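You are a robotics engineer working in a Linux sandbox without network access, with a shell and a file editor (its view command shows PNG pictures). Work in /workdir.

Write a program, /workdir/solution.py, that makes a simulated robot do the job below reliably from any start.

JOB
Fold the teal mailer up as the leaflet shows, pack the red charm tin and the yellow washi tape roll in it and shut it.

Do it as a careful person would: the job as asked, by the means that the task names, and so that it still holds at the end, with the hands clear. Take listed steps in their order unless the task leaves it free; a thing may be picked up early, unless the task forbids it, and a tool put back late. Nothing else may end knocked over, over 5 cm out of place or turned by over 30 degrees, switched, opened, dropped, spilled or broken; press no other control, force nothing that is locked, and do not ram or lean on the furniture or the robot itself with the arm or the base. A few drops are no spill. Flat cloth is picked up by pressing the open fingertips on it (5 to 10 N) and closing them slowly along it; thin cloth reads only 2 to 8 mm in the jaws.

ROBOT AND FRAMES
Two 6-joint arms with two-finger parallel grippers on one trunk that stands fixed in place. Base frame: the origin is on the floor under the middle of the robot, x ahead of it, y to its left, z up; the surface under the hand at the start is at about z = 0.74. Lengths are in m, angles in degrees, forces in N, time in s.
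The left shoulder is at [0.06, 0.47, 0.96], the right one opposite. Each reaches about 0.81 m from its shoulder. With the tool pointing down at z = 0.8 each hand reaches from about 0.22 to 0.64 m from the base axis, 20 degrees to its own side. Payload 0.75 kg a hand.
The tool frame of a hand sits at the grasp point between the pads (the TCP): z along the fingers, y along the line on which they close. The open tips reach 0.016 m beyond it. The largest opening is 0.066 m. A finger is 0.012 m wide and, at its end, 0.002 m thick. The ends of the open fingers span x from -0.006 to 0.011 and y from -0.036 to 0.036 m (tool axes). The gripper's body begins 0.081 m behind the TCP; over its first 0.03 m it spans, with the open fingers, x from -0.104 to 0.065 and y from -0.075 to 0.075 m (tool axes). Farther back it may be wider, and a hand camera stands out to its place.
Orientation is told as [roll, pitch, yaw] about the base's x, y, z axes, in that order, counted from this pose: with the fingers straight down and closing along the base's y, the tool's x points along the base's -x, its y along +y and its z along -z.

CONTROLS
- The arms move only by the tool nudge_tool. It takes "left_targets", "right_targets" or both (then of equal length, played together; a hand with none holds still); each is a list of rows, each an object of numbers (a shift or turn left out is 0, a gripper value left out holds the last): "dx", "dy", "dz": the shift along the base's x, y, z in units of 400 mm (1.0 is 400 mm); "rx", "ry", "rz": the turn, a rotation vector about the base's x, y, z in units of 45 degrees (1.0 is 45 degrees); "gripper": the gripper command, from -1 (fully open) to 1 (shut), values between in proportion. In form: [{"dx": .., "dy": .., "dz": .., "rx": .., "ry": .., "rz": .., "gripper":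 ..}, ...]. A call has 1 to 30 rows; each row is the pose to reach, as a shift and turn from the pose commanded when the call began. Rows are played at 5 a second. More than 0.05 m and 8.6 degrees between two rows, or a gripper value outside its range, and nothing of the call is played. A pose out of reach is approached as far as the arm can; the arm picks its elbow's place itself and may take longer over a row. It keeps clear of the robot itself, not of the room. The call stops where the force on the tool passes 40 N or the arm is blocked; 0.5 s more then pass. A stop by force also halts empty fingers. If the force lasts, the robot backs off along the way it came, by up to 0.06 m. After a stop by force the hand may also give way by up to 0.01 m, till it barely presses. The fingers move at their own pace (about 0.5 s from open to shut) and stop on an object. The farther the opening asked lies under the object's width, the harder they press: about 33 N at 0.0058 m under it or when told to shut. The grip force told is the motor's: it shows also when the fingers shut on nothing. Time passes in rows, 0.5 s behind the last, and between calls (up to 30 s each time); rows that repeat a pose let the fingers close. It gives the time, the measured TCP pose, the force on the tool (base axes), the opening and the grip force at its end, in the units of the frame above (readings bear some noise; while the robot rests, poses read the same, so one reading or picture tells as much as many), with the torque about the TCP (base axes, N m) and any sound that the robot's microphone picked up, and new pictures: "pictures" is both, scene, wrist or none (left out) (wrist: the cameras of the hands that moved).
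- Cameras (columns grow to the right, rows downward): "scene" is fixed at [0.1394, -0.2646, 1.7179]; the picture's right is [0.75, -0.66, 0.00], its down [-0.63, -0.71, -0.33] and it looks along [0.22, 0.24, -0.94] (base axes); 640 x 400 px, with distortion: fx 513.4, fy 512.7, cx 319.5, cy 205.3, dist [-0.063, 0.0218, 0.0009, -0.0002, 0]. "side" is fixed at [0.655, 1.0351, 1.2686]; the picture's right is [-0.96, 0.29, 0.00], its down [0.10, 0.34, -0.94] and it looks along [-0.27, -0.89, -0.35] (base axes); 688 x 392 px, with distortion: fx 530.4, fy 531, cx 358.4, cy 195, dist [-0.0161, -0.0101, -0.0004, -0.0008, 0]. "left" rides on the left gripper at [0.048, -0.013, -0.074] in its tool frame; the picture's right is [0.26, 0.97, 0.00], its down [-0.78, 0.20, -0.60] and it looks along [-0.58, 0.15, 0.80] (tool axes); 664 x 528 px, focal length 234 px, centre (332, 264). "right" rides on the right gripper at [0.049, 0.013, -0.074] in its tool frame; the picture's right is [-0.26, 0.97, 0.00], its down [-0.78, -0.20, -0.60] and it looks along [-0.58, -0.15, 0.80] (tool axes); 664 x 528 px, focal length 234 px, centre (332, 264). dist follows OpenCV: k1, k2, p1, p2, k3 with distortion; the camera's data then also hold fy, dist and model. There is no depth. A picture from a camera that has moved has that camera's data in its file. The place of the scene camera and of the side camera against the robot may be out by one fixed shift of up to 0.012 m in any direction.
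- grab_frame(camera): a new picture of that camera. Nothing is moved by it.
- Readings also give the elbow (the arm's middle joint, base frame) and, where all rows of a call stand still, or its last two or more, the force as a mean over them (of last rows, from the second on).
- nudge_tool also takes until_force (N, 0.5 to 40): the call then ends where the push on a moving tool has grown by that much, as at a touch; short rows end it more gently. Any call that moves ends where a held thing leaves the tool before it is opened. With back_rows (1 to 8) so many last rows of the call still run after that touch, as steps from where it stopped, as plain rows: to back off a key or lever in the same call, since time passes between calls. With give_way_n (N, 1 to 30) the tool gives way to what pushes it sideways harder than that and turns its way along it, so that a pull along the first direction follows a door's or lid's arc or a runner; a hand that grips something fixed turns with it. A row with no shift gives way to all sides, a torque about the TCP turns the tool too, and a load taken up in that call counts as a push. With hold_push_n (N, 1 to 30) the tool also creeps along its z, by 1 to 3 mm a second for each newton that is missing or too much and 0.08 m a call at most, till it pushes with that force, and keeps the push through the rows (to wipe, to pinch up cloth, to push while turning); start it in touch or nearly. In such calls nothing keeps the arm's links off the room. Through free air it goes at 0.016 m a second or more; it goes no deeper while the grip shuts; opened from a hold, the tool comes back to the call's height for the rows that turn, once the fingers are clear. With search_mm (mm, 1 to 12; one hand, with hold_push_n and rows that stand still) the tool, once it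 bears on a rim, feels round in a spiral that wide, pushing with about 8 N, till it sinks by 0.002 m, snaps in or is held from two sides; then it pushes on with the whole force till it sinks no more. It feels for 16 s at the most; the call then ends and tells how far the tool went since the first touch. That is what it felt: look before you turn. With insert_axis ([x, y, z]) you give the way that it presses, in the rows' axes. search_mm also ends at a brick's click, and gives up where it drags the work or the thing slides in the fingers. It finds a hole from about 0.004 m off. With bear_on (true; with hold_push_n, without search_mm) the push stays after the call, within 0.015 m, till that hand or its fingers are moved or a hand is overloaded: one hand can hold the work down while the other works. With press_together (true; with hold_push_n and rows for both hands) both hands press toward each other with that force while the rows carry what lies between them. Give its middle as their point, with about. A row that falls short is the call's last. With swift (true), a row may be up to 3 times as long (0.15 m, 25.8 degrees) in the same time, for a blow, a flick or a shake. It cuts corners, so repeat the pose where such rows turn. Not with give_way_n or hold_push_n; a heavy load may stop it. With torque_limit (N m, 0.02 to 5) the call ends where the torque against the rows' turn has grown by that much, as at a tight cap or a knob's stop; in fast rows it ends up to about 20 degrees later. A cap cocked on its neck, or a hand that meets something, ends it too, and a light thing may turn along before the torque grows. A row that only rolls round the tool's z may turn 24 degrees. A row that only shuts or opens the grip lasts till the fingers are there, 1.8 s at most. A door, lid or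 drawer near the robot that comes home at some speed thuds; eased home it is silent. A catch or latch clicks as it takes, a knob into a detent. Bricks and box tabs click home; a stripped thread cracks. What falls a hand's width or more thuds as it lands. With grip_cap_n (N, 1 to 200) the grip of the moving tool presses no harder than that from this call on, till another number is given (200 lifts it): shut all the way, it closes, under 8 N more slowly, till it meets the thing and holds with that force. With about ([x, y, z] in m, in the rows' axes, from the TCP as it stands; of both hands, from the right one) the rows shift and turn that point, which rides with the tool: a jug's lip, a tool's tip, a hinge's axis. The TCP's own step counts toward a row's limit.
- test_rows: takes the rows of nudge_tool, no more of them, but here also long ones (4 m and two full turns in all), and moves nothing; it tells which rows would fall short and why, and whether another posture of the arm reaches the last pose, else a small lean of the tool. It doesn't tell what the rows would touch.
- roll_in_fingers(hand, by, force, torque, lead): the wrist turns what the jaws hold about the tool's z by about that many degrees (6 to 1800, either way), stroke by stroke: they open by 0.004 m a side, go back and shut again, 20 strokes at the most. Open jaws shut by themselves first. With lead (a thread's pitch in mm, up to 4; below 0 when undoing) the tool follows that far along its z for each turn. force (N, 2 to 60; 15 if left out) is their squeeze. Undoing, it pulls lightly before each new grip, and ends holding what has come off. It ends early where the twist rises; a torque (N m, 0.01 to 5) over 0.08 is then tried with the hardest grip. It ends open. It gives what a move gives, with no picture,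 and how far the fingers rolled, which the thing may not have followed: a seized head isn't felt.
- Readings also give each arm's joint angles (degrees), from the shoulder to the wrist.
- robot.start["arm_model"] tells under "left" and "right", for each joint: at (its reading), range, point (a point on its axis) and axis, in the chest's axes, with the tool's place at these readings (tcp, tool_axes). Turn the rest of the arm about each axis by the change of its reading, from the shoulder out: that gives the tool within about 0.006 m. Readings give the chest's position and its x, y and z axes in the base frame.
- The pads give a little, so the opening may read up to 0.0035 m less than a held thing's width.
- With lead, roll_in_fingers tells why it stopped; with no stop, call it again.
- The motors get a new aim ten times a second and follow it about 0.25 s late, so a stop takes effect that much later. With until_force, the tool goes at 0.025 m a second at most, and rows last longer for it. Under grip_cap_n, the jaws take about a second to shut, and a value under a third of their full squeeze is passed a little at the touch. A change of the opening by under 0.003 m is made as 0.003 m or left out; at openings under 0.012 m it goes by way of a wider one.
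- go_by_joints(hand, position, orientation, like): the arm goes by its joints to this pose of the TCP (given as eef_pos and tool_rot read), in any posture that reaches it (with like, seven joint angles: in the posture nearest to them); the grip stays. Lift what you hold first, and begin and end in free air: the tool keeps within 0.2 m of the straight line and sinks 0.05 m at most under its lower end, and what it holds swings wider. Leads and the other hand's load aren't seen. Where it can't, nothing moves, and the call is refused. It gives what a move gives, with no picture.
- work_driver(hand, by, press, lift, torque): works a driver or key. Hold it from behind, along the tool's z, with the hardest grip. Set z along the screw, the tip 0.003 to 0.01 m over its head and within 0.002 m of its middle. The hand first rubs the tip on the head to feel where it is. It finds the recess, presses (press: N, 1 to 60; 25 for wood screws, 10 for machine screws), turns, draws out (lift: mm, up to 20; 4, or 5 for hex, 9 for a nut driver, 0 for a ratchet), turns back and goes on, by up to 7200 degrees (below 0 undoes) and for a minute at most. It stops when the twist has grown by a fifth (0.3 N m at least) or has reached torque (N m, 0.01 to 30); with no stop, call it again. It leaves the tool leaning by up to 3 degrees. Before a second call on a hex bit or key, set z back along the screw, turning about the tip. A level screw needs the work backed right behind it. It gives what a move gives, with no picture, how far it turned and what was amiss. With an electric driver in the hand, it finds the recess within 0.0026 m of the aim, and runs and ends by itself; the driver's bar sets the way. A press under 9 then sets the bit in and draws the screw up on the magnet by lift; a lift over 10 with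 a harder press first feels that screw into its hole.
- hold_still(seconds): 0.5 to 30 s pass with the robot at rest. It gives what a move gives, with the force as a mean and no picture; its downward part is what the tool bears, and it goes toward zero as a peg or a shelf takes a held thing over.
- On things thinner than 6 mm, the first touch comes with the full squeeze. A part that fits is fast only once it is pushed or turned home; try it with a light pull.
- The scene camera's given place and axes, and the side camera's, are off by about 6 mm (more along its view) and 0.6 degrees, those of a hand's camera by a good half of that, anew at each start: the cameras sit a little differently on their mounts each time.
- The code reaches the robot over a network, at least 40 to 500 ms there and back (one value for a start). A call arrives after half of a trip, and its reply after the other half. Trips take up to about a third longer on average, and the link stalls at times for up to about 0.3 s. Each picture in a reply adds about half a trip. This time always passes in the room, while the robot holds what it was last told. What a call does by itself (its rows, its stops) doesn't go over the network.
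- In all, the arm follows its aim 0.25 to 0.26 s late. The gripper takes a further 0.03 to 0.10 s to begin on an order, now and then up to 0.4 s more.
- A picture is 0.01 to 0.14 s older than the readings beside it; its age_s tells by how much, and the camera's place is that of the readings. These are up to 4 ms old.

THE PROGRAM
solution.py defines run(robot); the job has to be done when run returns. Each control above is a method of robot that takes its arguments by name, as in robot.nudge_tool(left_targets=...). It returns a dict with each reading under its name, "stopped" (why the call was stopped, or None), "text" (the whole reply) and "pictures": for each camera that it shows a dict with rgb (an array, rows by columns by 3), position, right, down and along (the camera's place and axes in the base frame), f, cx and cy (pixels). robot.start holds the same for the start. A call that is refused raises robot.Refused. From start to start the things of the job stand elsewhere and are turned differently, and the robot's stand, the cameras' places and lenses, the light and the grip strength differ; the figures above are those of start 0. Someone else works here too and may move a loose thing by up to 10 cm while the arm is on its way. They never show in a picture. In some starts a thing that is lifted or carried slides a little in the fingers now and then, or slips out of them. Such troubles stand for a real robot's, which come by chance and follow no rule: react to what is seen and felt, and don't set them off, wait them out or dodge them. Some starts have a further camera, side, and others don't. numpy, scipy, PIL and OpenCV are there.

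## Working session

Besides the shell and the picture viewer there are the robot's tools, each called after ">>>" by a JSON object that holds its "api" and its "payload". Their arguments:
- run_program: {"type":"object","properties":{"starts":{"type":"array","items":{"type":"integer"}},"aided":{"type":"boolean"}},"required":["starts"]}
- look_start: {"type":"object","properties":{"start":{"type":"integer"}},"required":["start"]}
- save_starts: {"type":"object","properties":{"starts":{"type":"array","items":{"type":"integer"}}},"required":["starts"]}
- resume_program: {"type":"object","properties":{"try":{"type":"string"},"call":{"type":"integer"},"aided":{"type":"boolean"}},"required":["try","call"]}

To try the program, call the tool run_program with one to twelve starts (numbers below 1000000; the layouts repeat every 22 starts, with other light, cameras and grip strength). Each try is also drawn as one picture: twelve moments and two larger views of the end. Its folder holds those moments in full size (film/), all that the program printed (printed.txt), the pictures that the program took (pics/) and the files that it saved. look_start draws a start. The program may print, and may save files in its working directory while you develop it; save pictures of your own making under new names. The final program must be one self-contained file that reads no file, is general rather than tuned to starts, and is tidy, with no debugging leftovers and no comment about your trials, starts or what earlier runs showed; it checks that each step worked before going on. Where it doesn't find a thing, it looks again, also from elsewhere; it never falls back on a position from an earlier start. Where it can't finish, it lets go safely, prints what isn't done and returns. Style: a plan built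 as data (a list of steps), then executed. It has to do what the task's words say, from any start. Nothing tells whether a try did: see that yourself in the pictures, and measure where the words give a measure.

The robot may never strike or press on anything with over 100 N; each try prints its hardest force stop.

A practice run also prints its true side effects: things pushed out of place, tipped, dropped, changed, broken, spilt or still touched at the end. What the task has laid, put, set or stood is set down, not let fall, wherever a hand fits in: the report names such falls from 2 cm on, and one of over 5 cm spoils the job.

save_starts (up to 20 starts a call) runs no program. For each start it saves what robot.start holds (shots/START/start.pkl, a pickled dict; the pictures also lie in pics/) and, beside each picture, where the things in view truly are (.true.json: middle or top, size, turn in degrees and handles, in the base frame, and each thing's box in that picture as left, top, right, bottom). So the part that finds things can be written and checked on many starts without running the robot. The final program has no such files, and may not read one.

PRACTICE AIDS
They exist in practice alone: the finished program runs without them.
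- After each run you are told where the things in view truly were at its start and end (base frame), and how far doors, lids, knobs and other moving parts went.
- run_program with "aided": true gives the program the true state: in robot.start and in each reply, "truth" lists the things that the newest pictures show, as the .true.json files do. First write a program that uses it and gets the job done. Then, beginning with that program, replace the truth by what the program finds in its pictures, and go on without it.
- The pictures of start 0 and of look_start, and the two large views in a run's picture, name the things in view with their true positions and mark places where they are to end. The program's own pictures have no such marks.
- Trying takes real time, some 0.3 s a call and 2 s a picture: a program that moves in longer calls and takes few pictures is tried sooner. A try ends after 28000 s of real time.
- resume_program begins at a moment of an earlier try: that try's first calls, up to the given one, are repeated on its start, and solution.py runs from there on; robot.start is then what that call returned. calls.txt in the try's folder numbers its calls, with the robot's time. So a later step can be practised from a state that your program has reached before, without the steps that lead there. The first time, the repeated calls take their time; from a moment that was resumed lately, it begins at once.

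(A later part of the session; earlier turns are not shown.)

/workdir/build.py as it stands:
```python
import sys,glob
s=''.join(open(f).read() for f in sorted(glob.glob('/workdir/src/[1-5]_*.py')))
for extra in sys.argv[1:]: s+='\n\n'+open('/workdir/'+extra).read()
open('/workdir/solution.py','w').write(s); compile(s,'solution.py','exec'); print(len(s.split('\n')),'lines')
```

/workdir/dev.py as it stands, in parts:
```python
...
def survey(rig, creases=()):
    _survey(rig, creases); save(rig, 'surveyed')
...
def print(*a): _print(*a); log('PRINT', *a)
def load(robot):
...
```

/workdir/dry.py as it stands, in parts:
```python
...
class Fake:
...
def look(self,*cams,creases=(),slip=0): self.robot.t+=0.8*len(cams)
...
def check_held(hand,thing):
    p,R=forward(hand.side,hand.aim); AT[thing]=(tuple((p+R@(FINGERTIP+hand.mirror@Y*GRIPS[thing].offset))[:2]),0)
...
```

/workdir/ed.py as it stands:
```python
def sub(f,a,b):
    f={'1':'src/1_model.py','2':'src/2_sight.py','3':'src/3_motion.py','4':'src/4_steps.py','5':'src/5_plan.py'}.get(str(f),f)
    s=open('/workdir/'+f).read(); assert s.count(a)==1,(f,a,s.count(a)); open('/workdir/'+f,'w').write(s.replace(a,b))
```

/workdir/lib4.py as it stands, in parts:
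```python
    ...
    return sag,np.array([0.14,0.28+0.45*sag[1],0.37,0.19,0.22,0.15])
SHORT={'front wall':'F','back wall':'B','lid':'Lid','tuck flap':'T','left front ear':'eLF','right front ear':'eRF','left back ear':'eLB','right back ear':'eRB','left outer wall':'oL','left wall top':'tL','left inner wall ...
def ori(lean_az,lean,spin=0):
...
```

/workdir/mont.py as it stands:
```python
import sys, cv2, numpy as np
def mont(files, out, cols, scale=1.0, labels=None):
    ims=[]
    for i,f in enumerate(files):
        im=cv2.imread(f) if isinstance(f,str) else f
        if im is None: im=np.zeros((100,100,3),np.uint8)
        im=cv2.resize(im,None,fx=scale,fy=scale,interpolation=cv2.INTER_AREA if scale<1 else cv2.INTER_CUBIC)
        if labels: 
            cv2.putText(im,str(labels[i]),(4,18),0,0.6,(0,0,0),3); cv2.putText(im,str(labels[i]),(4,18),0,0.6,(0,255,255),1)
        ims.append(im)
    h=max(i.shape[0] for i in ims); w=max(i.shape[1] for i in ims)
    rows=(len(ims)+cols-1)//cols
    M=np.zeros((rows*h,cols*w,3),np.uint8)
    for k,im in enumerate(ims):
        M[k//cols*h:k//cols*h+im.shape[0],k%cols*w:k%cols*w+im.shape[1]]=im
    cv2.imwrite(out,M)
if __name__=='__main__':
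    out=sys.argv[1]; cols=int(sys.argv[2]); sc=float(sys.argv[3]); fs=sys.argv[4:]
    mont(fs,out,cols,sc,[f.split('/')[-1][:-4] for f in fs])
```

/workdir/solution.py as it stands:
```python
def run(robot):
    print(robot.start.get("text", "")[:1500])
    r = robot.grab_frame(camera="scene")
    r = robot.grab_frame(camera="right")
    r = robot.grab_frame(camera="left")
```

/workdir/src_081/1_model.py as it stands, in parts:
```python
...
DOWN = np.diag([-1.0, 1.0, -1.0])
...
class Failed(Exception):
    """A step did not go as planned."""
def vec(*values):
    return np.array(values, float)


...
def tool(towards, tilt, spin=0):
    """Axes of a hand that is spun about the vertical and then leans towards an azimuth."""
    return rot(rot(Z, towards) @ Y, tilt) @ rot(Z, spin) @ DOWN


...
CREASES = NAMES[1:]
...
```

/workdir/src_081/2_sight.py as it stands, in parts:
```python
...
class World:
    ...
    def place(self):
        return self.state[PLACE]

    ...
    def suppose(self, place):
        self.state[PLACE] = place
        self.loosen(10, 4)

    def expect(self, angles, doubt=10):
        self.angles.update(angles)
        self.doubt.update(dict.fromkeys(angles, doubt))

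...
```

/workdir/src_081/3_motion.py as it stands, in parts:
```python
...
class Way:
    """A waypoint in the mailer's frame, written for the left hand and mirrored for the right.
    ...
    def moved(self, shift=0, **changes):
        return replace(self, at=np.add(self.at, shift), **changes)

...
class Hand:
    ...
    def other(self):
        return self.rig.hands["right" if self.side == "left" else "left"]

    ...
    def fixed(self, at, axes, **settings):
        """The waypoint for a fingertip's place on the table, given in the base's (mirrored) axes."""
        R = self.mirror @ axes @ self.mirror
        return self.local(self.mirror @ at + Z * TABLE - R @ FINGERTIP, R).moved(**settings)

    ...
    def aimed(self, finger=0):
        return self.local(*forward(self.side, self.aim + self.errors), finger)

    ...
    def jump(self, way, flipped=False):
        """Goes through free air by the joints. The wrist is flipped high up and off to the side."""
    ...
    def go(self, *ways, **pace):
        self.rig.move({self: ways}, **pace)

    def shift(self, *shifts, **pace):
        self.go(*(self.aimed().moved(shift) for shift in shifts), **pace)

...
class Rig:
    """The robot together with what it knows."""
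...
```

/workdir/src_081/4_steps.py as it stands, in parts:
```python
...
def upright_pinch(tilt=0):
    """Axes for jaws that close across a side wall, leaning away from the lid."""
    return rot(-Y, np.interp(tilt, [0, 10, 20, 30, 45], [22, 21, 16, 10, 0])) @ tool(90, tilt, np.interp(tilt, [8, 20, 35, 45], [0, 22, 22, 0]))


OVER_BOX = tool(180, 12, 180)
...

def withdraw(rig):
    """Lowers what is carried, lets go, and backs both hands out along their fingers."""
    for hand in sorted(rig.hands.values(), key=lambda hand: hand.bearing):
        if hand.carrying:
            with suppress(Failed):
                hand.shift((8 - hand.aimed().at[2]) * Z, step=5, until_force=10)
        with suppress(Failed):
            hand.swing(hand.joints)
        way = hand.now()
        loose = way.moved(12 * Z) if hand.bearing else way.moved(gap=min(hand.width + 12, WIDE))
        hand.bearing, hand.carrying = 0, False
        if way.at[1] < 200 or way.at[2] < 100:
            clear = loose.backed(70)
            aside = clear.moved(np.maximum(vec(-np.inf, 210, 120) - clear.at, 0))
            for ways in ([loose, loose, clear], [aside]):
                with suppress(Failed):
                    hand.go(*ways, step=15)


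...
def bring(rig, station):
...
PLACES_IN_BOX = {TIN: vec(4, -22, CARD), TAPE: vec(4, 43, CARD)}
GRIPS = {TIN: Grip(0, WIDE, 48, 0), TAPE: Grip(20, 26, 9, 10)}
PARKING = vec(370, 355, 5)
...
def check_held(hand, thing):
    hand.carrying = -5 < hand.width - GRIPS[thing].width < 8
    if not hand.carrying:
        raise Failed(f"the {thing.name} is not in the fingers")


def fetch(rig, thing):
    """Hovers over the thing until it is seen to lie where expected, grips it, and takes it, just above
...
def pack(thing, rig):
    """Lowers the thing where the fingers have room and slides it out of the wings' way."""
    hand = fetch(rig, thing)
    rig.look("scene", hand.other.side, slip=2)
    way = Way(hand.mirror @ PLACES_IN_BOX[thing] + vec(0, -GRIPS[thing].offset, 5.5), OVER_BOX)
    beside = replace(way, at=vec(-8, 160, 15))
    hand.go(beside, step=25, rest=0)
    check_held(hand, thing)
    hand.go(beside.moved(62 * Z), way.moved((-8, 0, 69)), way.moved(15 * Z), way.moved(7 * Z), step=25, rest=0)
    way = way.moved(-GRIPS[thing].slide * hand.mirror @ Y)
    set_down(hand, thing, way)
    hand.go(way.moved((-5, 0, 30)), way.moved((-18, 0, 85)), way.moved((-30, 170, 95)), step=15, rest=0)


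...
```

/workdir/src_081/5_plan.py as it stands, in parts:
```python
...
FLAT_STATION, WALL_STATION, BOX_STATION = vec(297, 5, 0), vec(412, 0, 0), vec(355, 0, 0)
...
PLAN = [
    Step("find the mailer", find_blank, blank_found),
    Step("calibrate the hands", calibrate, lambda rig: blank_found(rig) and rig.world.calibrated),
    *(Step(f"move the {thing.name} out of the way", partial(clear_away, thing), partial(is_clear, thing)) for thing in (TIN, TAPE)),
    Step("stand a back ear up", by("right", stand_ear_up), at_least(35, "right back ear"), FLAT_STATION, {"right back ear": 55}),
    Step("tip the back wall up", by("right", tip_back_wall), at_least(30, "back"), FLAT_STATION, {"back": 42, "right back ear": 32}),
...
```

```bash
cd /workdir && python3 build.py >/dev/null; grep -l "not in the fingers" runs/0[6-8]*/log.txt runs/0[6-8]*/printed.txt 2>/dev/null; grep -h "PRINT" runs/07[0-9]_*/log.txt | sed 's/[0-9]\+/N/g' | cut -c1-110 | sort | uniq -c | sort -rn | head -20; cat dev.py; cat cfg.py x3.py
```

```text
runs/070_start12/log.txt
runs/076_start22/log.txt
runs/070_start12/printed.txt
runs/076_start22/printed.txt
runs/081_start202/printed.txt
     33 PRINT finished
      6 PRINT tuck the lid in: the mailer is not seen where it should be
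      3 PRINT move the yellow washi tape roll out of the way: left hand out of reach, approached as far as the arm can
      2 PRINT tip the back wall up: left hand out of reach, approached as far as the arm can: row N (row N: the arm wo
      2 PRINT move the yellow washi tape roll out of the way: the yellow washi tape roll is not in the fingers
      1 PRINT roll the right side wall in: the right inner would not come off the table
      1 PRINT Not done: tuck the lid in
      1 PRINT Not done: tip the back wall up
      1 PRINT Not done: move the yellow washi tape roll out of the way
# ---- development hooks
import os, pickle, inspect, time, glob
np.set_printoptions(precision=0, suppress=True, linewidth=250)
SH = {'front': 'F', 'back': 'B', 'lid': 'Lid', 'tuck': 'T'}
for _s in SIGN:
    _c = _s[0].upper()
    SH.update({f'{_s} front ear': f'e{_c}F', f'{_s} back ear': f'e{_c}B', f'{_s} outer': f'o{_c}', f'{_s} top': f't{_c}', f'{_s} inner': f'i{_c}', f'{_s} wing': f'w{_c}'})
LONG = {n: 'teal mailer ' + {'front': 'front wall', 'back': 'back wall', 'tuck': 'tuck flap'}.get(n, n.replace('outer', 'outer wall').replace('inner', 'inner wall').replace('top', 'wall top').replace('wing', 'lid wing')) for n in SH}
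class D: n = 0; truth = {}; shown = {}; looks = []; step = 0; guard = False; exp = None; stop = 99; shift = 0; fresh = set()
def log(*a):
    with open('log.txt', 'a') as f: f.write(' '.join(map(str, a)) + '\n')
def I(v): return ','.join(f'{x:.0f}' for x in np.round(v) + 0)
def true_place():
    m = D.truth.get('teal mailer')
    return None if m is None else np.r_[np.array(m['centre'][:2]) * 1000, (m['yaw'] + 180) % 180 - 90]
def true_angles(fresh=False): return {n: D.truth[LONG[n]]['now'] for n in SH if LONG[n] in (D.fresh if fresh else D.truth)}
def caller():
    skip = {'caller', 'dev_call', 'play', 'move', 'go', 'swing', 'shift', '<lambda>', '<genexpr>', '<listcomp>', 'wait'}
    out = []; f = inspect.currentframe()
    while f and len(out) < 2:
        if f.f_code.co_name not in skip: out.append(f.f_code.co_name)
        f = f.f_back
    return '/'.join(out[::-1])
_call = Rig.call
def dev_call(self, control, **kw):
    D.n += 1
    try: r = _call(self, control, **kw)
    except Exception as e:
        log(D.n, 'REFUSED', control, caller(), str(e)[:300]); raise
    D.fresh = {t['name'] for t in r.get('truth') or []}; D.truth.update({t['name']: t for t in r.get('truth') or []})
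    if control != 'grab_frame':
        ch = {n: a for n, a in true_angles().items() if abs(a - D.shown.get(n, 0)) > 1.5}; D.shown.update(ch)
        hs = [h for h in self.hands.values() if h.side + '_targets' in kw]
        t = ' '.join(f"{h.side[0]}:e({I(h.lag())}) w{h.width:.0f} {np.linalg.norm(r[h.side + '_wrist_force']):.0f}N" for h in hs) or kw.get('hand', '')
        tp = true_place(); m = D.truth.get('teal mailer', {})
        log(D.n, f"{r['clock']:.0f}s", caller(), t, '|', '' if tp is None else I(tp - self.world.place), f"tilt{m['tilt']}" if m.get('tilt') else '', '|', ' '.join(f'{SH[n]}={a:.0f}' for n, a in ch.items()),
            *[l[:200] for l in r['text'].split('\n') if 'heard' in l or 'reach' in l], 'STOP ' + r['stopped'][:100] if r['stopped'] else '')
    return r
Rig.call = dev_call
_shoot = Rig.shoot
def dev_shoot(self, *cams):
    n = D.n; V = _shoot(self, *cams)
    D.last = [dict(name=v.name, png=cv2.imencode('.png', v.lens['rgb'])[1], n=n + 1 + i, lens={k: x for k, x in v.lens.items() if k != 'rgb'}, read={k: x for k, x in self.reply.items() if k[:5] in ('left_', 'right')}) for i, v in enumerate(V)]
    return V
Rig.shoot = dev_shoot
_look = Rig.look
def dev_look(self, *cams, creases=(), slip=4):
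    before = deepcopy(self.world.__dict__); t = time.process_time(); err = None
    try: _look(self, *cams, creases=creases, slip=slip)
    except Failed as e: err = e
    w = self.world
    pickle.dump(dict(before=before, views=D.last, creases=list(creases), slip=slip, truth=D.truth, fresh=D.fresh, step=D.step, after=w.__dict__, n=D.n), open('looks.pkl', 'ab'))
    tp, ta = true_place(), true_angles(True)
    bad = {n: a for n, a in ta.items() if abs(a - w.angles[n]) > 3 and n not in self.locked}
    log(D.n, 'LOOK', ''.join(c[0] for c in cams), I(w.place), 'err', '' if tp is None else np.round(w.place - tp, 1).tolist(), 'ag', [round(float(w.agreement([v])), 2) for v in self.views], f'{time.process_time() - t:.1f}s',
        ' '.join(f'{SH[n]}={w.angles[n]:.0f}' + (f'({ta[n]:.0f})' if n in ta else '') for n in SH if n in creases or n in bad))
    if err: log('   POOR FIT'); raise err
    if D.guard:
        for n, a in bad.items():
            if abs(a - w.angles[n]) > 6 and 'top' not in n and 'inner' not in n: w.expect({n: a}, 3); log('   GUARD', n)
    if creases == () and slip > 4: save(self, 'looked')
Rig.look = dev_look
_spot = World.spot
def dev_spot(self, view, thing):
    s = _spot(self, view, thing); t = D.truth.get(thing.name)
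    if s.likeness > 0.4: log(D.n, 'SPOT', thing.name[:3], view.name, f'{s.likeness:.2f}', I(s.place), '' if t is None else 'err ' + I(np.array(s.place) - np.array(t['centre'][:2]) * 1000))
    return s
World.spot = dev_spot
def save(rig, tag):
    st = dict(world=rig.world.__dict__, hands={s: {k: v for k, v in h.__dict__.items() if k != 'rig'} for s, h in rig.hands.items()}, locked=rig.locked, n=D.n, step=D.step, truth=D.truth, reply={k: v for k, v in rig.reply.items() if k != 'pictures'})
    pickle.dump(st, open(f'state{D.n}.pkl', 'wb')); log(f'=== {D.n} {tag}')
_survey = survey
def survey(rig, creases=()):
    _survey(rig, creases); save(rig, 'surveyed')
_print = print
def print(*a): _print(*a); log('PRINT', *a)
def load(robot):
    rig = Rig(robot); D.truth = {t['name']: t for t in robot.start.get('truth') or []}
    if robot.start['clock'] > 0:
        start = os.getcwd().split('_start')[-1]
        f = [l for l in open('/workdir/resume.txt').read().split() if f'_start{start}/' in l][-1]
        st = pickle.load(open('/workdir/runs/' + f, 'rb')); rig.world.__dict__.update(st['world']); D.n, D.step = st['n'], st['step']; rig.locked = st.get('locked', {}); D.truth = {**st['truth'], **D.truth}; rig.reply = {**st['reply'], **rig.reply}
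        for s, h in st['hands'].items(): rig.hands[s].__dict__.update(h)
        rig.shoot('scene', *SIGN); D.n -= 0
    return rig
def run(robot):
    D.rig = rig = load(robot); first = D.step + (D.step > 6 and D.shift)
    if D.exp and D.exp(rig) is None: return
    for D.step, step in list(enumerate(PLAN))[first:D.stop]:
        log(f'##### {D.step} {step.name}')
        if not carry_out(rig, step):
            withdraw(rig); print('Not done:', step.name); return
    print('finished')
def ta(*names): t = true_angles(); log('   ', ' '.join(f'{SH[n]}={t[n]:.1f}' for n in names), 'grip', [D.rig.reply[s + '_grasp_force'] for s in SIGN], [round(h.width, 1) for h in D.rig.hands.values()])
def snap(cam, name): cv2.imwrite(f'{name}.png', D.rig.call('grab_frame', camera=cam)['pictures'][cam]['rgb'][:, :, ::-1])
D.guard=False; D.stop=99
import random
def exp(rig):
    start = int(os.getcwd().split('_start')[-1]); rnd = random.Random(start)
    COUNT = {4: 13, 5: 4, 6: 4, 7: 15, 8: 12, 9: 12, 10: 6, 11: 34, 12: 34, 13: 7, 14: 7, 15: 4, 16: 9, 17: 9, 18: 15}
    st = dict(left=None, armed=set())
    for k, step in enumerate(PLAN):
        def act(rig, a=step.act, k=k):
            if k in COUNT and k not in st['armed']:
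                st['armed'].add(k); st['left'] = 'look' if start % 2 == 0 else rnd.randint(1, COUNT[k])
            try: a(rig)
            finally: st['left'] = None
        step.act = act
    _play, _lk = Rig.play, Rig.look
    def play(self, paths, options):
        _play(self, paths, options)
        if isinstance(st['left'], int):
            st['left'] -= 1
            if st['left'] == 0: st['left'] = None; raise Failed('INJECTED ' + caller())
    def look(self, *a, **k):
        if st['left'] == 'look': st['left'] = None; raise Failed('INJECTED look ' + caller())
        _lk(self, *a, **k)
    Rig.play, Rig.look = play, look
    return True
D.exp = exp
```

```bash
cd /workdir && cat dry.py | head -120; cat dv.py; cat sm.py
```

```text
import glob,sys,pickle,json,inspect
exec(''.join(open(f).read() for f in sorted(glob.glob('/workdir/src/[1-5]_*.py'))))
np.set_printoptions(precision=0,suppress=True,linewidth=200)
from scipy.spatial import cKDTree
def surf(c,n=7):
    s=np.linspace(0,1,n)[:,None,None,None]; return np.unique((c[:,None]*s+c*(1-s)).reshape(-1,3).round(1),axis=0)
from functools import lru_cache
@lru_cache(None)
def shape(side,w):
    a=w/2; y=-13*SIGN[side]
    F=[np.vstack([cuboid((-3,7),(s*a,s*(a+2)),(16,)),cuboid((-30,20),(s*(a+7),s*(a+33)),(-60,-80))]) for s in (1,-1)]
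    return [surf(b) for b in F+[cuboid((-22,22),(-75,75),(-100,-78)),cuboid((-28,28),(-25,25),(-215,-81)),cuboid((-108,-40),(-23,23),(-148,-98)),cuboid((25,65),(y-10,y+10),(-92,-68))]]
def parts(side,q,w):
    p,R=forward(side,q); return [b@R.T+p for b in shape(side,round(w))]+[surf(b,7) for b in bodies(side,q,w)[6:]]
PN=['fing','fing','rail','neck','motor','cam','upper','fore']
def panel_clear(P,world,angles):
    o,R=world.frame(); P=(P-o)@R; best=(999,'')
    for name,faces,(A,t) in zip(NAMES,SLABS,fold(angles).values()):
        d=(((P-t)@A)@faces[:,:3].T+faces[:,3]).max(1).min(); best=min(best,(d,name))
    return best
def slab_clear(P): return np.maximum(P[:,0]-180,np.maximum(P[:,2]-833,780-P[:,2])).min()
def where():
    st=[f.function for f in inspect.stack(0)]; skip={'where','note','check','nudge_tool','go_by_joints','call','play','move','go','swing','jump','shift','grip','touch','hold','release','<lambda>','<genexpr>'}
    return '/'.join([s for s in st if s not in skip][:2][::-1])
LO=vec(-180,-105,-100,-175,-105,-175); HI=vec(180,70,178,175,126,175)
class Fake:
    class Refused(Exception): pass
    def __init__(s,start):
        s.start=start; s.q={h:joints_read(start,h) for h in SIGN}; s.w={h:66. for h in SIGN}; s.seen={}; s.after={}; s.t=0
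    def reply(s):
        r={'text':'','stopped':None}
        for h in SIGN:
            p,R=forward(h,s.q[h]); r[h+'_eef_pos']=p/1000; r[h+'_tool_rot']=Rotation.from_matrix(R@DOWN).as_euler('xyz',degrees=True); r[h+'_joint angles']=np.insert(s.q[h],2,0); r[h+'_width']=s.w[h]/1000
        return r
    def note(s,kind,val,txt=''):
        k=(where(),kind)
        if k not in s.seen or val<s.seen[k][0]: s.seen[k]=(val,txt)
    def check(s,h,q,jump):
        P=parts(h,q,s.w[h]); w=s.rig.world; o=[x for x in SIGN if x!=h][0]; tag='J ' if jump else ''
        m=np.minimum(q-LO,HI-q)
        if m.min()<8: s.note(tag+h[0]+' joint',m.min(),str(q))
        if not jump and abs(q[4])<15: s.note(h[0]+' q6',abs(q[4]))
        d=np.linalg.norm(chain(h,q)[1][3]-shoulder(h))
        if d>560: s.note(tag+h[0]+' reach',-d)
        for k in range(0 if jump else 2,6):
            d,n=panel_clear(P[k],w,w.angles)
            if not jump: d,n=max((d,n),panel_clear(P[k],w,{**w.angles,**s.after}))
            if d<(14 if jump else 6): s.note(tag+h[0]+' panel',d,PN[k]+' '+n)
            z=P[k][:,2].min()-TABLE
            if z<15: s.note(tag+h[0]+' table',z,PN[k])
        for k in range(6):
            d=slab_clear(P[k])
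            if d<12: s.note(tag+h[0]+' slab',d,PN[k])
        d=cKDTree(np.vstack(P)).query(np.vstack(parts(o,s.q[o],s.w[o])))[0].min()
        if d<20: s.note(tag+'arms',d)
    def go_by_joints(s,hand,position,orientation,like):
        q=np.delete(like,2); n=int(np.abs(q-s.q[hand]).max()/12)+2
        for t in np.linspace(0,1,n)[1:]: s.check(hand,s.q[hand]*(1-t)+q*t,True)
        s.t+=1.2+np.abs(q-s.q[hand]).max()/60; s.q[hand]=q; return s.reply()
    def nudge_tool(s,grip_cap_n=0,**kw):
        for k,rows in kw.items():
            h=k[:-8]; a=np.array([[0]*6]+[[r[x] for x in ('dx','dy','dz','rx','ry','rz')] for r in rows])
            dp=np.linalg.norm(np.diff(a[:,:3],axis=0),axis=1).max()*400; Rs=[rot(x*45) for x in a[:,3:]]; da=max(np.linalg.norm(turn_between(x,y)) for x,y in zip(Rs,Rs[1:]))
            if dp>45 or da>8.3: s.note('rows',-da,f'{dp:.0f}mm {da:.1f}deg')
        for i in range(len(rows)):
            for k,rows in kw.items():
                h=k[:-8]; s.q[h]=TRACE[h][i]
                if 'gripper' in rows[i]: s.w[h]=(1-rows[i]['gripper'])*33
                if i%3==2 or i==len(rows)-1: s.check(h,s.q[h],False)
        s.t+=len(rows)/5+0.8; return s.reply()
    def hold_still(s,seconds): s.t+=seconds; return s.reply()
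TRACE={}; rows0=Hand.rows
def rows(self,targets):
    q=self.aim; TRACE[self.side]=[]
    for t in targets: q=inverse(self.side,t.p,t.R,q); TRACE[self.side].append(q)
    return rows0(self,targets)
Hand.rows=rows
def look(self,*cams,creases=(),slip=0): self.robot.t+=0.8*len(cams)
Rig.look=look; Rig.shoot=lambda self,*c:[None]*len(c)
AT={}
World.spot=lambda self,v,th: Sighting(1,*AT[th])
def check_held(hand,thing):
    p,R=forward(hand.side,hand.aim); AT[thing]=(tuple((p+R@(FINGERTIP+hand.mirror@Y*GRIPS[thing].offset))[:2]),0)
def dry(i,first=1,last=99,show=True):
    r=pickle.load(open(f'/workdir/shots/{i}/start.pkl','rb')); T={x['name']:x for f in glob.glob(f'/workdir/shots/{i}/pics/*.true.json') for x in json.load(open(f))['things']}
    f=Fake(r); rig=f.rig=Rig(f); m=T['teal mailer']; rig.world.state[PLACE]=*np.array(m['centre'][:2])*1000,m['yaw']+90; rig.views=[None]
    for th in (TIN,TAPE): AT[th]=(tuple(np.array(T[th.name]['centre'][:2])*1000),T[th.name]['yaw'])
    for h in rig.hands.values(): h.jump(h.fixed(vec(320, 290, 200), tool(90, 15, -90)))
    for k,st in enumerate(PLAN[1:last],1):
        if k<first:
            rig.world.expect(st.folds)
            if st.station is not None: rig.world.suppose(st.station)
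            if k==first-1: survey(rig); f.seen={}
            continue
        if 'out of the way' in st.name and st.done(rig): continue
        f.after=st.folds; t=f.t
        if st.station is not None: bring(rig,st.station)
        st.act(rig); rig.world.expect(st.folds); survey(rig)
        if show: print(k,st.name,round(f.t-t))
        for (wh,kind),(v,txt) in f.seen.items(): print('   ','' if show else i,wh.replace('dry/','').replace('<module>/',''),kind,round(v),txt)
        f.seen={}
    return f.t
if __name__=='__main__':
    print(dry(*map(int,sys.argv[1:])))
exec(open('/workdir/src/1_model.py').read()+open('/workdir/src/2_sight.py').read())
import pickle,time,copy,glob,json
from mont import mont
np.set_printoptions(precision=1,suppress=True,linewidth=200)
def draw(w,v,scale=1):
    im=v.lens['rgb'][:,:,::-1].copy(); m=v.free<0.5; im[m]=im[m]*0.7+np.array([40,0,40]); cam=w.camera_at_mailer(v)
    k,P,px,n,faint=v.outline(cam,fold(w.angles)); win=np.clip(1.5*v.lens['f']/np.linalg.norm(P-cam[0],axis=1),1.2,10); off,s=v.edges(px,n,faint,win)
    if v.name=='scene':
        c=v.project(vec(20,0,30),cam).astype(int); x0,y0=np.clip(c-[166,132],0,[im.shape[1]-332,im.shape[0]-264]); im=cv2.resize(im[y0:y0+264,x0:x0+332],None,fx=2,fy=2,interpolation=cv2.INTER_CUBIC); px=(px-[x0,y0])*2+0.5
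    for p,ok in zip(px,(np.abs(off)<=win)&(s>0.25)): cv2.circle(im,tuple(int(x) for x in np.round(p)),1,(0,255,255) if ok else (0,0,255),-1)
    return im
def looks(run):
    f=open(f'/workdir/runs/{run}/looks.pkl','rb'); out=[]
    while True:
        try: x=pickle.load(f)
        except EOFError: return out
        out+=x if isinstance(x,list) else [x]
def world_of(d): w=World(); w.__dict__.update(copy.deepcopy(d)); return w
def views_of(run,L,w):
    V=[]
    for v in L['views']:
        if 'png' in v: im=cv2.imdecode(v['png'],1)
        else:
            grabs=[int(l.split()[0]) for l in open(f'/workdir/runs/{run}/calls.txt') if 'grab_frame' in l]
            im=cv2.imread([f for f in sorted(glob.glob(f"/workdir/runs/{run}/pics/*.png")) if '/000_' not in f][grabs.index(v['n'])])[:,:,::-1]
        V.append(View(v['name'],{**v['read'],'pictures':{v['name']:{**v['lens'],'rgb':im}}})); w.mask_robot(V[-1])
    return V
def true_place(L): m=L['truth']['teal mailer']; return np.r_[np.array(m['centre'][:2])*1000,(m['yaw']+180)%180-90]
import sys,re,glob
# per start: per step: duration, surveys, prise lifts, drags, prints
for d in sorted(glob.glob(f'runs/{sys.argv[1]}_start*')):
    L=open(d+'/log.txt').read().split('##### ')[1:]; out=[]
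    for s in L:
        n=s.split()[0]; t=re.findall(r'^\d+ (\d+)s',s,re.M)
        if not t: continue
        f=''
        dr=len(re.findall(r'bring/drag',s))//2+len(re.findall(r'carry/grip',s))//2
        su=s.count('surveyed')-dr; pr=len(re.findall(r'prise/touch',s))//2
        if dr: f+=f'd{dr}'
        if su>1: f+=f'x{su}'
        if pr>1: f+=f'p{pr}'
        if 'PRINT' in s.replace('PRINT finished',''): f+='!'
        if f: out.append(f'{n}:{f}')
    print(d[5:],t[-1] if t else '',' '.join(out),'|',[l[6:100] for l in open(d+'/log.txt') if l.startswith('PRINT')][:2])
```

```bash
cd /workdir && for r in 070_start12 076_start22; do echo == $r; grep -B9 -A6 "not in the fingers" runs/$r/log.txt | sed -e 's/carry_out\///; s/  */ /g' | cut -c1-190; done
```

```text
== 070_start12
31 SPOT yel left 0.76 438,264 err 6,0
31 SPOT yel right 0.54 438,259 err 4,-5
31 SPOT yel scene 0.83 440,264 err 6,0
31 SPOT yel left 0.76 438,264 err 6,0
31 SPOT yel right 0.54 438,259 err 4,-5
32 52s fetch/jump left | -5,-1,0 | 
33 SPOT yel left 0.92 440,266 err 7,2
34 56s clear_away/fetch l:e(-1,-1,1) w26 3N | -5,-1,0 | 
35 57s fetch/grip l:e(0,0,0) w0 3N | -5,-1,0 | 
PRINT move the yellow washi tape roll out of the way: the yellow washi tape roll is not in the fingers
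36 60s withdraw l:e(-2,4,-6) w12 9N | -5,-1,0 | 
37 62s withdraw l:e(-5,4,-7) w12 5N | -5,-1,0 | 
38 64s withdraw r:e(1,0,-1) w66 5N | -5,-1,0 | 
39 66s withdraw r:e(2,-1,1) w66 8N | -5,-1,0 | 
40 68s stand_off/jump left | -5,-1,0 | 
41 70s stand_off/grip l:e(0,-1,0) w66 7N | -5,-1,0 | 
== 076_start22
39 45s stand_off/jump right | 1,-4,-1 | 
39 SPOT red right 0.91 362,-356 err 0,4
##### 3 move the yellow washi tape roll out of the way
39 SPOT yel scene 0.68 324,248 err -4,0
39 SPOT yel scene 0.68 324,248 err -4,0
40 48s fetch/jump left | 1,-4,-1 | 
41 SPOT yel left 0.86 324,251 err -4,4
42 51s clear_away/fetch l:e(0,0,-1) w26 4N | 1,-4,-1 | 
43 52s fetch/grip l:e(1,0,-1) w0 5N | 1,-4,-1 | 
PRINT move the yellow washi tape roll out of the way: the yellow washi tape roll is not in the fingers
44 54s withdraw l:e(-3,4,-4) w12 7N | 1,-4,-1 | 
45 56s withdraw l:e(-4,5,-4) w12 5N | 1,-4,-1 | 
46 58s withdraw r:e(-2,1,-5) w66 6N | 1,-4,-1 | 
47 60s withdraw r:e(-3,0,-4) w66 7N | 1,-4,-1 | 
48 61s stand_off/jump left | 1,-4,-1 | 
49 63s stand_off/grip l:e(1,0,0) w66 7N | 1,-4,-1 | 
```

```bash
cd /workdir && cat > e50.py <<'EOF'
from ed import sub
sub(4,'''def withdraw(rig):
    """Lowers what is carried, lets go, and backs both hands out along their fingers."""
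    for hand in sorted(rig.hands.values(), key=lambda hand: hand.bearing):
        if hand.carrying:
            with suppress(Failed):
                hand.shift((8 - hand.aimed().at[2]) * Z, step=5, until_force=10)
''','''def put_back(hand):
    """Takes what is carried to the parking place, over the walls where they are near, and lowers it."""
    way = hand.aimed()
    height = 78 if way.at[1] < 130 else way.at[2]
    with suppress(Failed):
        hand.go(way.moved((height - way.at[2]) * Z), replace(way, at=hand.fixed(vec(*PARKING[:2], height), DOWN).at))
    with suppress(Failed):
        hand.shift((5 - hand.aimed().at[2]) * Z, step=10, rest=2)


def withdraw(rig):
    """Sets down what is carried, lets go, and backs both hands out along their fingers."""
    for hand in sorted(rig.hands.values(), key=lambda hand: hand.bearing):
        if hand.carrying:
            put_back(hand)
''')
sub(4,'''    hand.carrying = -5 < hand.width - GRIPS[thing].width < 8
    if not hand.carrying:
        raise Failed(f"the {thing.name} is not in the fingers")
''','''    held = -5 < hand.width - GRIPS[thing].width < 8
    hand.carrying = held or (hand.carrying and hand.width > 4)
    if not held:
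        raise Failed(f"the {thing.name} is not in the fingers as it should be")
''')
sub(4,'''    """Lowers the thing where the fingers have room and slides it out of the wings' way."""
    hand = fetch(rig, thing)
    rig.look("scene", hand.other.side, slip=2)
    way = Way(hand.mirror @ PLACES_IN_BOX[thing] + vec(0, -GRIPS[thing].offset, 5.5), OVER_BOX)
    beside = replace(way, at=vec(-8, 160, 15))
    hand.go(beside, step=25, rest=0)
    check_held(hand, thing)
    hand.go(beside.moved(62 * Z), way.moved((-8, 0, 69)), way.moved(15 * Z), way.moved(7 * Z), step=25, rest=0)
''','''    """Lowers the thing where the fingers have room, with an eye on the box all the way, and slides it out of the wings' way."""
    hand, box = fetch(rig, thing), rig.world.place.copy()
    way = Way(hand.mirror @ PLACES_IN_BOX[thing] + vec(0, -GRIPS[thing].offset, 5.5), OVER_BOX)
    beside = replace(way, at=vec(-8, 160, 15))
    for leg in ([beside], [beside.moved(62 * Z), way.moved((-8, 0, 69))], [way.moved((-5, 0, 46))], [way.moved(15 * Z)], [way.moved(7 * Z)]):
        rig.look("scene", hand.other.side, slip=2)
        if np.abs(rig.world.place - box).max() > 12:
            raise Failed("the mailer has been moved")
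        hand.go(*leg, step=25, rest=0)
        check_held(hand, thing)
''')
EOF
python3 e50.py && python3 build.py dev.py cfg.py && cat > dry4.py <<'EOF'
from dry import *
import dry as dm
for dx,dy,yaw in ((-100,0,0),(-70,70,0),(-70,-70,0),(0,100,0),(0,-100,0),(70,70,0),(70,-70,0),(100,0,0),(-50,0,20),(0,50,-20),(0,50,20),(50,0,-20)):
    r=pickle.load(open('/workdir/shots/0/start.pkl','rb')); f=Fake(r); rig=f.rig=Rig(f); rig.views=[None]
    for st in PLAN[:13]: rig.world.expect(st.folds)
    rig.world.expect({n:90 for n in CREASES if 'ear' in n or n in('front','back')}); rig.locked={'left inner':90,'right inner':90}
    rig.world.suppose(BOX_STATION+(dx,dy,yaw))
    for h in rig.hands.values(): h.jump(h.fixed(vec(320, 290, 200), tool(90, 15, -90)))
    f.seen={}; survey(rig); bring(rig,BOX_STATION)
    print(dx,dy,yaw,'; '.join(f"{wh.replace('<module>/','')} {kind} {v:.0f} {txt}" for (wh,kind),(v,txt) in f.seen.items()))
EOF
python3 dry4.py
```

```text
1609 lines
-100 0 0 bring/carry J l panel 5 motor tuck; bring/carry l slab -1 cam
-70 70 0 survey/stand_off J l panel 12 fing left wing; bring/carry r slab 1 cam
-70 -70 0 survey/stand_off J r panel 12 fing right wing; bring/carry l slab 1 cam
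0 100 0 
0 -100 0 
70 70 0 bring/carry r panel -1 motor tuck
70 -70 0 bring/carry l panel -1 motor tuck
100 0 0 bring/carry l panel -1 motor tuck
-50 0 20 bring/carry J l panel -0 motor tuck; bring/carry l slab -1 cam
0 50 -20 bring/carry J r panel 1 motor tuck
0 50 20 bring/carry r panel -1 motor tuck
50 0 -20 bring/carry l panel -1 motor tuck
```

```bash
cd /workdir && cat > e51.py <<'EOF'
from ed import sub
sub(4,'''    """Slides the box by a finished side wall."""
    way = Way(vec(-14, 85, 38), upright_pinch(), 34)
    hand.jump(way.moved((-20, 0, 62)))
''','''    """Slides the box by a finished side wall; close to the trunk, that is gripped higher up."""
    way = Way(vec(-14, 85, np.interp(hand.rig.world.place[0], [300, 330], [48, 38])), upright_pinch(), 34)
    hand.jump(way.moved((-25, 60, 62)))
    hand.go(way.moved((-20, 0, 62)), rest=0)
''')
sub(4,'''    hand.go(way.moved((-20, 0, 62)), rest=0)
    hand.go(way.moved((-13, 0, 42)), way, step=12)
''','''    hand.go(way.moved((-20, 0, 62)), way.moved((-13, 0, 42)), way, step=12)
''')
EOF
python3 e51.py && python3 dry4.py
```

```text
-100 0 0 bring/carry l slab 9 cam
-70 70 0 survey/stand_off J l panel 12 fing left wing; bring/carry r slab 9 cam
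-70 -70 0 survey/stand_off J r panel 12 fing right wing; bring/carry l slab 9 cam
0 100 0 
0 -100 0 
70 70 0 bring/carry r panel -1 motor tuck
70 -70 0 bring/carry l panel -1 motor tuck
100 0 0 bring/carry l panel -1 motor tuck
-50 0 20 bring/carry l slab 8 cam
0 50 -20 
0 50 20 bring/carry r panel -1 motor tuck
50 0 -20 bring/carry l panel -1 motor tuck
```

```bash
cd /workdir && python3 build.py dev.py cfg.py && python3 smoke.py 1 2>&1 | tail -3
```

```text
1609 lines
raise the front wall: the front would not come off the table
roll the left side wall in: the left inner would not come off the table
finished
```

>>> {"api": "run_program", "payload": {"starts": [202], "aided": true}}

```text
start 202: the program ran to its end; ended at 877 s after 542 calls; force stops 0; side effects: none; picture: runs/083_start202/film.png
truly, at the start (base frame, m): teal mailer middle [0.344, 0.051, 0.741], turned -91.0 degrees; red charm tin middle [0.48, -0.298, 0.749], turned -87.0 degrees; teal mailer inside top [0.348, 0.051, 0.743], turned -91.0 degrees; yellow washi tape roll middle [0.433, 0.339, 0.748], turned -84.0 degrees; teal mailer right wall top middle [0.342, -0.1, 0.741], turned to 0.0 degrees (shut 90.0, open 0.0); teal mailer right outer wall middle [0.343, -0.067, 0.741], turned to -0.0 degrees (shut 90.0, open 0.0); teal mailer right inner wall middle [0.342, -0.132, 0.741], turned to 0.0 degrees (shut 90.0, open 0.0); teal mailer right front ear middle [0.258, -0.058, 0.741], turned to -0.0 degrees (shut 90.0, open 0.0); teal mailer right back ear middle [0.427, -0.06, 0.741], turned to 0.0 degrees (shut 90.0, open 0.0); teal mailer left outer wall middle [0.345, 0.169, 0.741], turned to -0.0 degrees (shut 90.0, open 0.0); teal mailer left wall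 top middle [0.345, 0.202, 0.741], turned to 0.0 degrees (shut 90.0, open 0.0); teal mailer left back ear middle [0.43, 0.16, 0.741], turned to 0.0 degrees (shut 90.0, open 0.0); teal mailer left inner wall middle [0.346, 0.234, 0.741], turned to 0.0 degrees (shut 90.0, open 0.0); teal mailer left front ear middle [0.26, 0.162, 0.741], turned to -0.0 degrees (shut 90.0, open 0.0); teal mailer back wall middle [0.43, 0.05, 0.741], turned to -0.0 degrees (shut 90.0, open 0.0); teal mailer front wall middle [0.258, 0.052, 0.741], turned to 0.0 degrees (shut 90.0, open 0.0)
truly, at the end (base frame, m): teal mailer middle [0.357, -0.006, 0.741], turned -87.0 degrees; red charm tin middle [0.364, -0.035, 0.752], turned 6.0 degrees; teal mailer inside top [0.361, -0.006, 0.743], turned -87.0 degrees; yellow washi tape roll middle [0.353, 0.029, 0.751], turned -78.0 degrees; teal mailer right wall top middle [0.362, -0.091, 0.8], turned to 93.3 degrees (shut 90.0, open 0.0); teal mailer left wall top middle [0.352, 0.079, 0.8], turned to 91.7 degrees (shut 90.0, open 0.0); teal mailer right outer wall middle [0.362, -0.095, 0.771], turned to 89.5 degrees (shut 90.0, open 0.0); teal mailer right front ear middle [0.33, -0.093, 0.77], turned to 89.5 degrees (shut 90.0, open 0.0); teal mailer right inner wall middle [0.361, -0.088, 0.771], turned to 86.0 degrees (shut 90.0, open 0.0); teal mailer right lid wing middle [0.361, -0.083, 0.776], turned to 90.4 degrees (shut 90.0, open 0.0); teal mailer left outer wall middle [0.352, 0.082, 0.771], turned to 89.5 degrees (shut 90.0, open 0.0); teal mailer right back ear middle [0.392, -0.09, 0.769], turned to 89.5 degrees (shut 90.0, open 0.0); teal mailer left inner wall middle [0.353, 0.075, 0.771], turned to 87.6 degrees (shut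 90.0, open 0.0); teal mailer left back ear middle [0.383, 0.08, 0.769], turned to 89.5 degrees (shut 90.0, open 0.0); teal mailer left front ear middle [0.32, 0.077, 0.77], turned to 89.5 degrees (shut 90.0, open 0.0); teal mailer left lid wing middle [0.353, 0.069, 0.777], turned to 94.5 degrees (shut 90.0, open 0.0)
truly, parts that move: teal mailer right wall top turns from 90 (shut) to 0 (open) degrees: 0 at the start, -0.5 to 98.9 on the way, 93.3 at the end; teal mailer right outer wall turns from 90 (shut) to 0 (open) degrees: -0 at the start, -0.1 to 90.5 on the way, 89.5 at the end; teal mailer right inner wall turns from 90 (shut) to 0 (open) degrees: 0 at the start, 0 to 105.9 on the way, 86 at the end; teal mailer right front ear turns from 90 (shut) to 0 (open) degrees: -0 at the start, -24.2 to 159.3 on the way, 89.5 at the end; teal mailer right back ear turns from 90 (shut) to 0 (open) degrees: 0 at the start, -22.1 to 147 on the way, 89.5 at the end; teal mailer left outer wall turns from 90 (shut) to 0 (open) degrees: -0 at the start, -0.1 to 91.4 on the way, 89.5 at the end; teal mailer left wall top turns from 90 (shut) to 0 (open) degrees: 0 at the start, -0.6 to 97.2 on the way, 91.7 at the end; teal mailer left back ear turns from 90 (shut) to 0 (open) degrees: 0 at the start, -17.8 to 150 on the way, 89.5 at the end
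finished
```

```bash
cd /workdir; python3 sm.py 083; awk "/##### 13 /{f=1} /##### 15 /{f=0} f" runs/083_start202/log.txt | sed -e 's/carry_out\///; s/  */ /g' | cut -c1-120 | grep -v "stand_off"
```

```text
083_start202  4:d1 6:d1 8:d1 13:d1 | ['finished\n']
##### 13 pack the red charm tin
379 SPOT red scene 0.76 366,-358 err -4,0
380 633s carry/jump left | 4,-2,0 | 
381 636s bring/carry l:e(-1,0,0) w34 9N | 4,-2,0 | 
382 638s carry/grip l:e(0,0,0) w9 8N | 4,-3,0 | 
383 640s bring/carry l:e(0,0,0) w9 13N | 4,-3,0 | 
384 641s carry/grip l:e(0,-1,2) w30 9N | 4,-3,0 | tL=92 
385 643s bring/carry l:e(1,0,0) w30 9N | 4,-3,0 | 
391 LOOK slr 356,-1,0 err [-3.5, 2.0, 0.2] ag [0.83, 0.84, 0.78] 0.6s 
=== 391 surveyed
392 652s find/jump left | 3,-2,0 | 
396 657s find/jump right | 3,-2,0 | 
399 SPOT red right 0.91 366,-356 err -4,2
400 661s fetch/jump right | 3,-2,0 | 
401 SPOT red right 0.86 366,-356 err -4,2
402 664s pack/fetch r:e(-2,0,-1) w66 4N | 3,-2,0 | 
403 666s fetch/grip r:e(-2,0,-1) w47 3N | 3,-2,0 | 
404 667s pack/fetch r:e(-1,0,-1) w47 6N | 3,-2,0 | 
406 LOOK sl 356,-2,0 err [-3.3, 1.2, 0.3] ag [0.85, 0.86] 0.5s Lid=4(-0)
407 670s pack r:e(-2,1,1) w47 8N | 3,-1,0 | 
409 LOOK sl 356,-2,0 err [-3.3, 1.0, 0.3] ag [0.89, 0.85] 0.4s 
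410 673s pack r:e(-3,1,-1) w47 11N | 3,-1,0 | 
412 LOOK sl 356,-2,0 err [-3.3, 1.1, 0.3] ag [0.86, 0.84] 0.3s Lid=4(-0)
413 674s pack r:e(-1,1,1) w47 3N | 3,-1,0 | 
415 LOOK sl 356,-2,0 err [-3.3, 1.2, 0.4] ag [0.86, 0.86] 0.4s Lid=4(-0)
416 676s pack r:e(-2,0,0) w47 11N | 3,-1,0 | 
418 LOOK sl 356,-2,0 err [-3.3, 1.3, 0.4] ag [0.87, 0.84] 0.4s Lid=4(-0)
419 677s pack r:e(-1,-1,1) w47 5N | 3,-1,0 | 
420 678s pack/set_down r:e(-1,-1,0) w47 5N | 3,-1,0 | 
421 679s set_down/grip r:e(-1,-1,-1) w57 1N | 3,-1,0 | 
422 684s pack r:e(0,-1,2) w57 9N | 3,-1,0 | 
427 LOOK slr 356,-1,0 err [-3.5, 1.8, 0.3] ag [0.84, 0.89, 0.78] 0.6s 
=== 427 surveyed
427 SPOT red scene 0.68 362,-24 err -4,2
427 SPOT red left 0.58 362,-26 err -4,0
##### 14 pack the yellow washi tape roll
427 SPOT yel scene 0.53 552,654 err 119,314
427 SPOT yel right 0.40 426,332 err -7,-6
428 691s find/jump left | 3,-2,0 | 
431 SPOT yel scene 0.56 430,340 err -4,2
431 SPOT yel left 0.68 426,340 err -7,1
431 SPOT yel scene 0.56 430,340 err -4,2
431 SPOT yel left 0.68 426,340 err -7,1
432 695s fetch/jump left | 3,-2,0 | 
433 SPOT yel left 0.90 428,341 err -4,2
434 697s pack/fetch l:e(-1,-1,0) w26 3N | 3,-2,0 | 
435 699s fetch/grip l:e(-1,-1,0) w10 5N | 3,-2,0 | 
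436 700s pack/fetch l:e(1,0,-1) w10 8N | 3,-2,0 | 
438 LOOK sr 356,-1,0 err [-3.3, 2.0, 0.2] ag [0.83, 0.78] 0.4s Lid=4(-0)
439 703s pack l:e(0,2,0) w10 8N | 3,-2,0 | 
441 LOOK sr 355,-1,0 err [-3.5, 2.1, 0.1] ag [0.83, 0.82] 0.4s 
442 706s pack l:e(-2,1,-1) w10 12N | 4,-2,0 | 
444 LOOK sr 356,-1,0 err [-3.4, 2.2, 0.1] ag [0.82, 0.84] 0.3s Lid=4(-0)
445 707s pack l:e(-1,-1,0) w10 4N | 3,-2,0 | 
447 LOOK sr 356,-1,0 err [-3.4, 2.4, 0.1] ag [0.8, 0.86] 0.4s Lid=4(-0)
448 709s pack l:e(-2,2,-3) w10 11N | 3,-2,0 | 
450 LOOK sr 355,-1,0 err [-3.6, 2.4, 0.1] ag [0.8, 0.84] 0.3s Lid=4(-0)
451 710s pack l:e(0,-1,2) w10 3N | 4,-2,0 | 
452 711s pack/set_down l:e(-1,2,-1) w10 8N | 4,-2,0 | 
453 712s set_down/grip l:e(0,0,0) w20 9N | 4,-2,0 | 
454 717s pack l:e(2,0,0) w20 9N | 4,-2,0 | 
459 LOOK slr 355,-1,0 err [-3.5, 1.8, 0.3] ag [0.84, 0.83, 0.77] 0.8s 
=== 459 surveyed
459 SPOT yel scene 0.89 356,34 err -4,2
459 SPOT yel right 0.77 356,39 err -4,7
```

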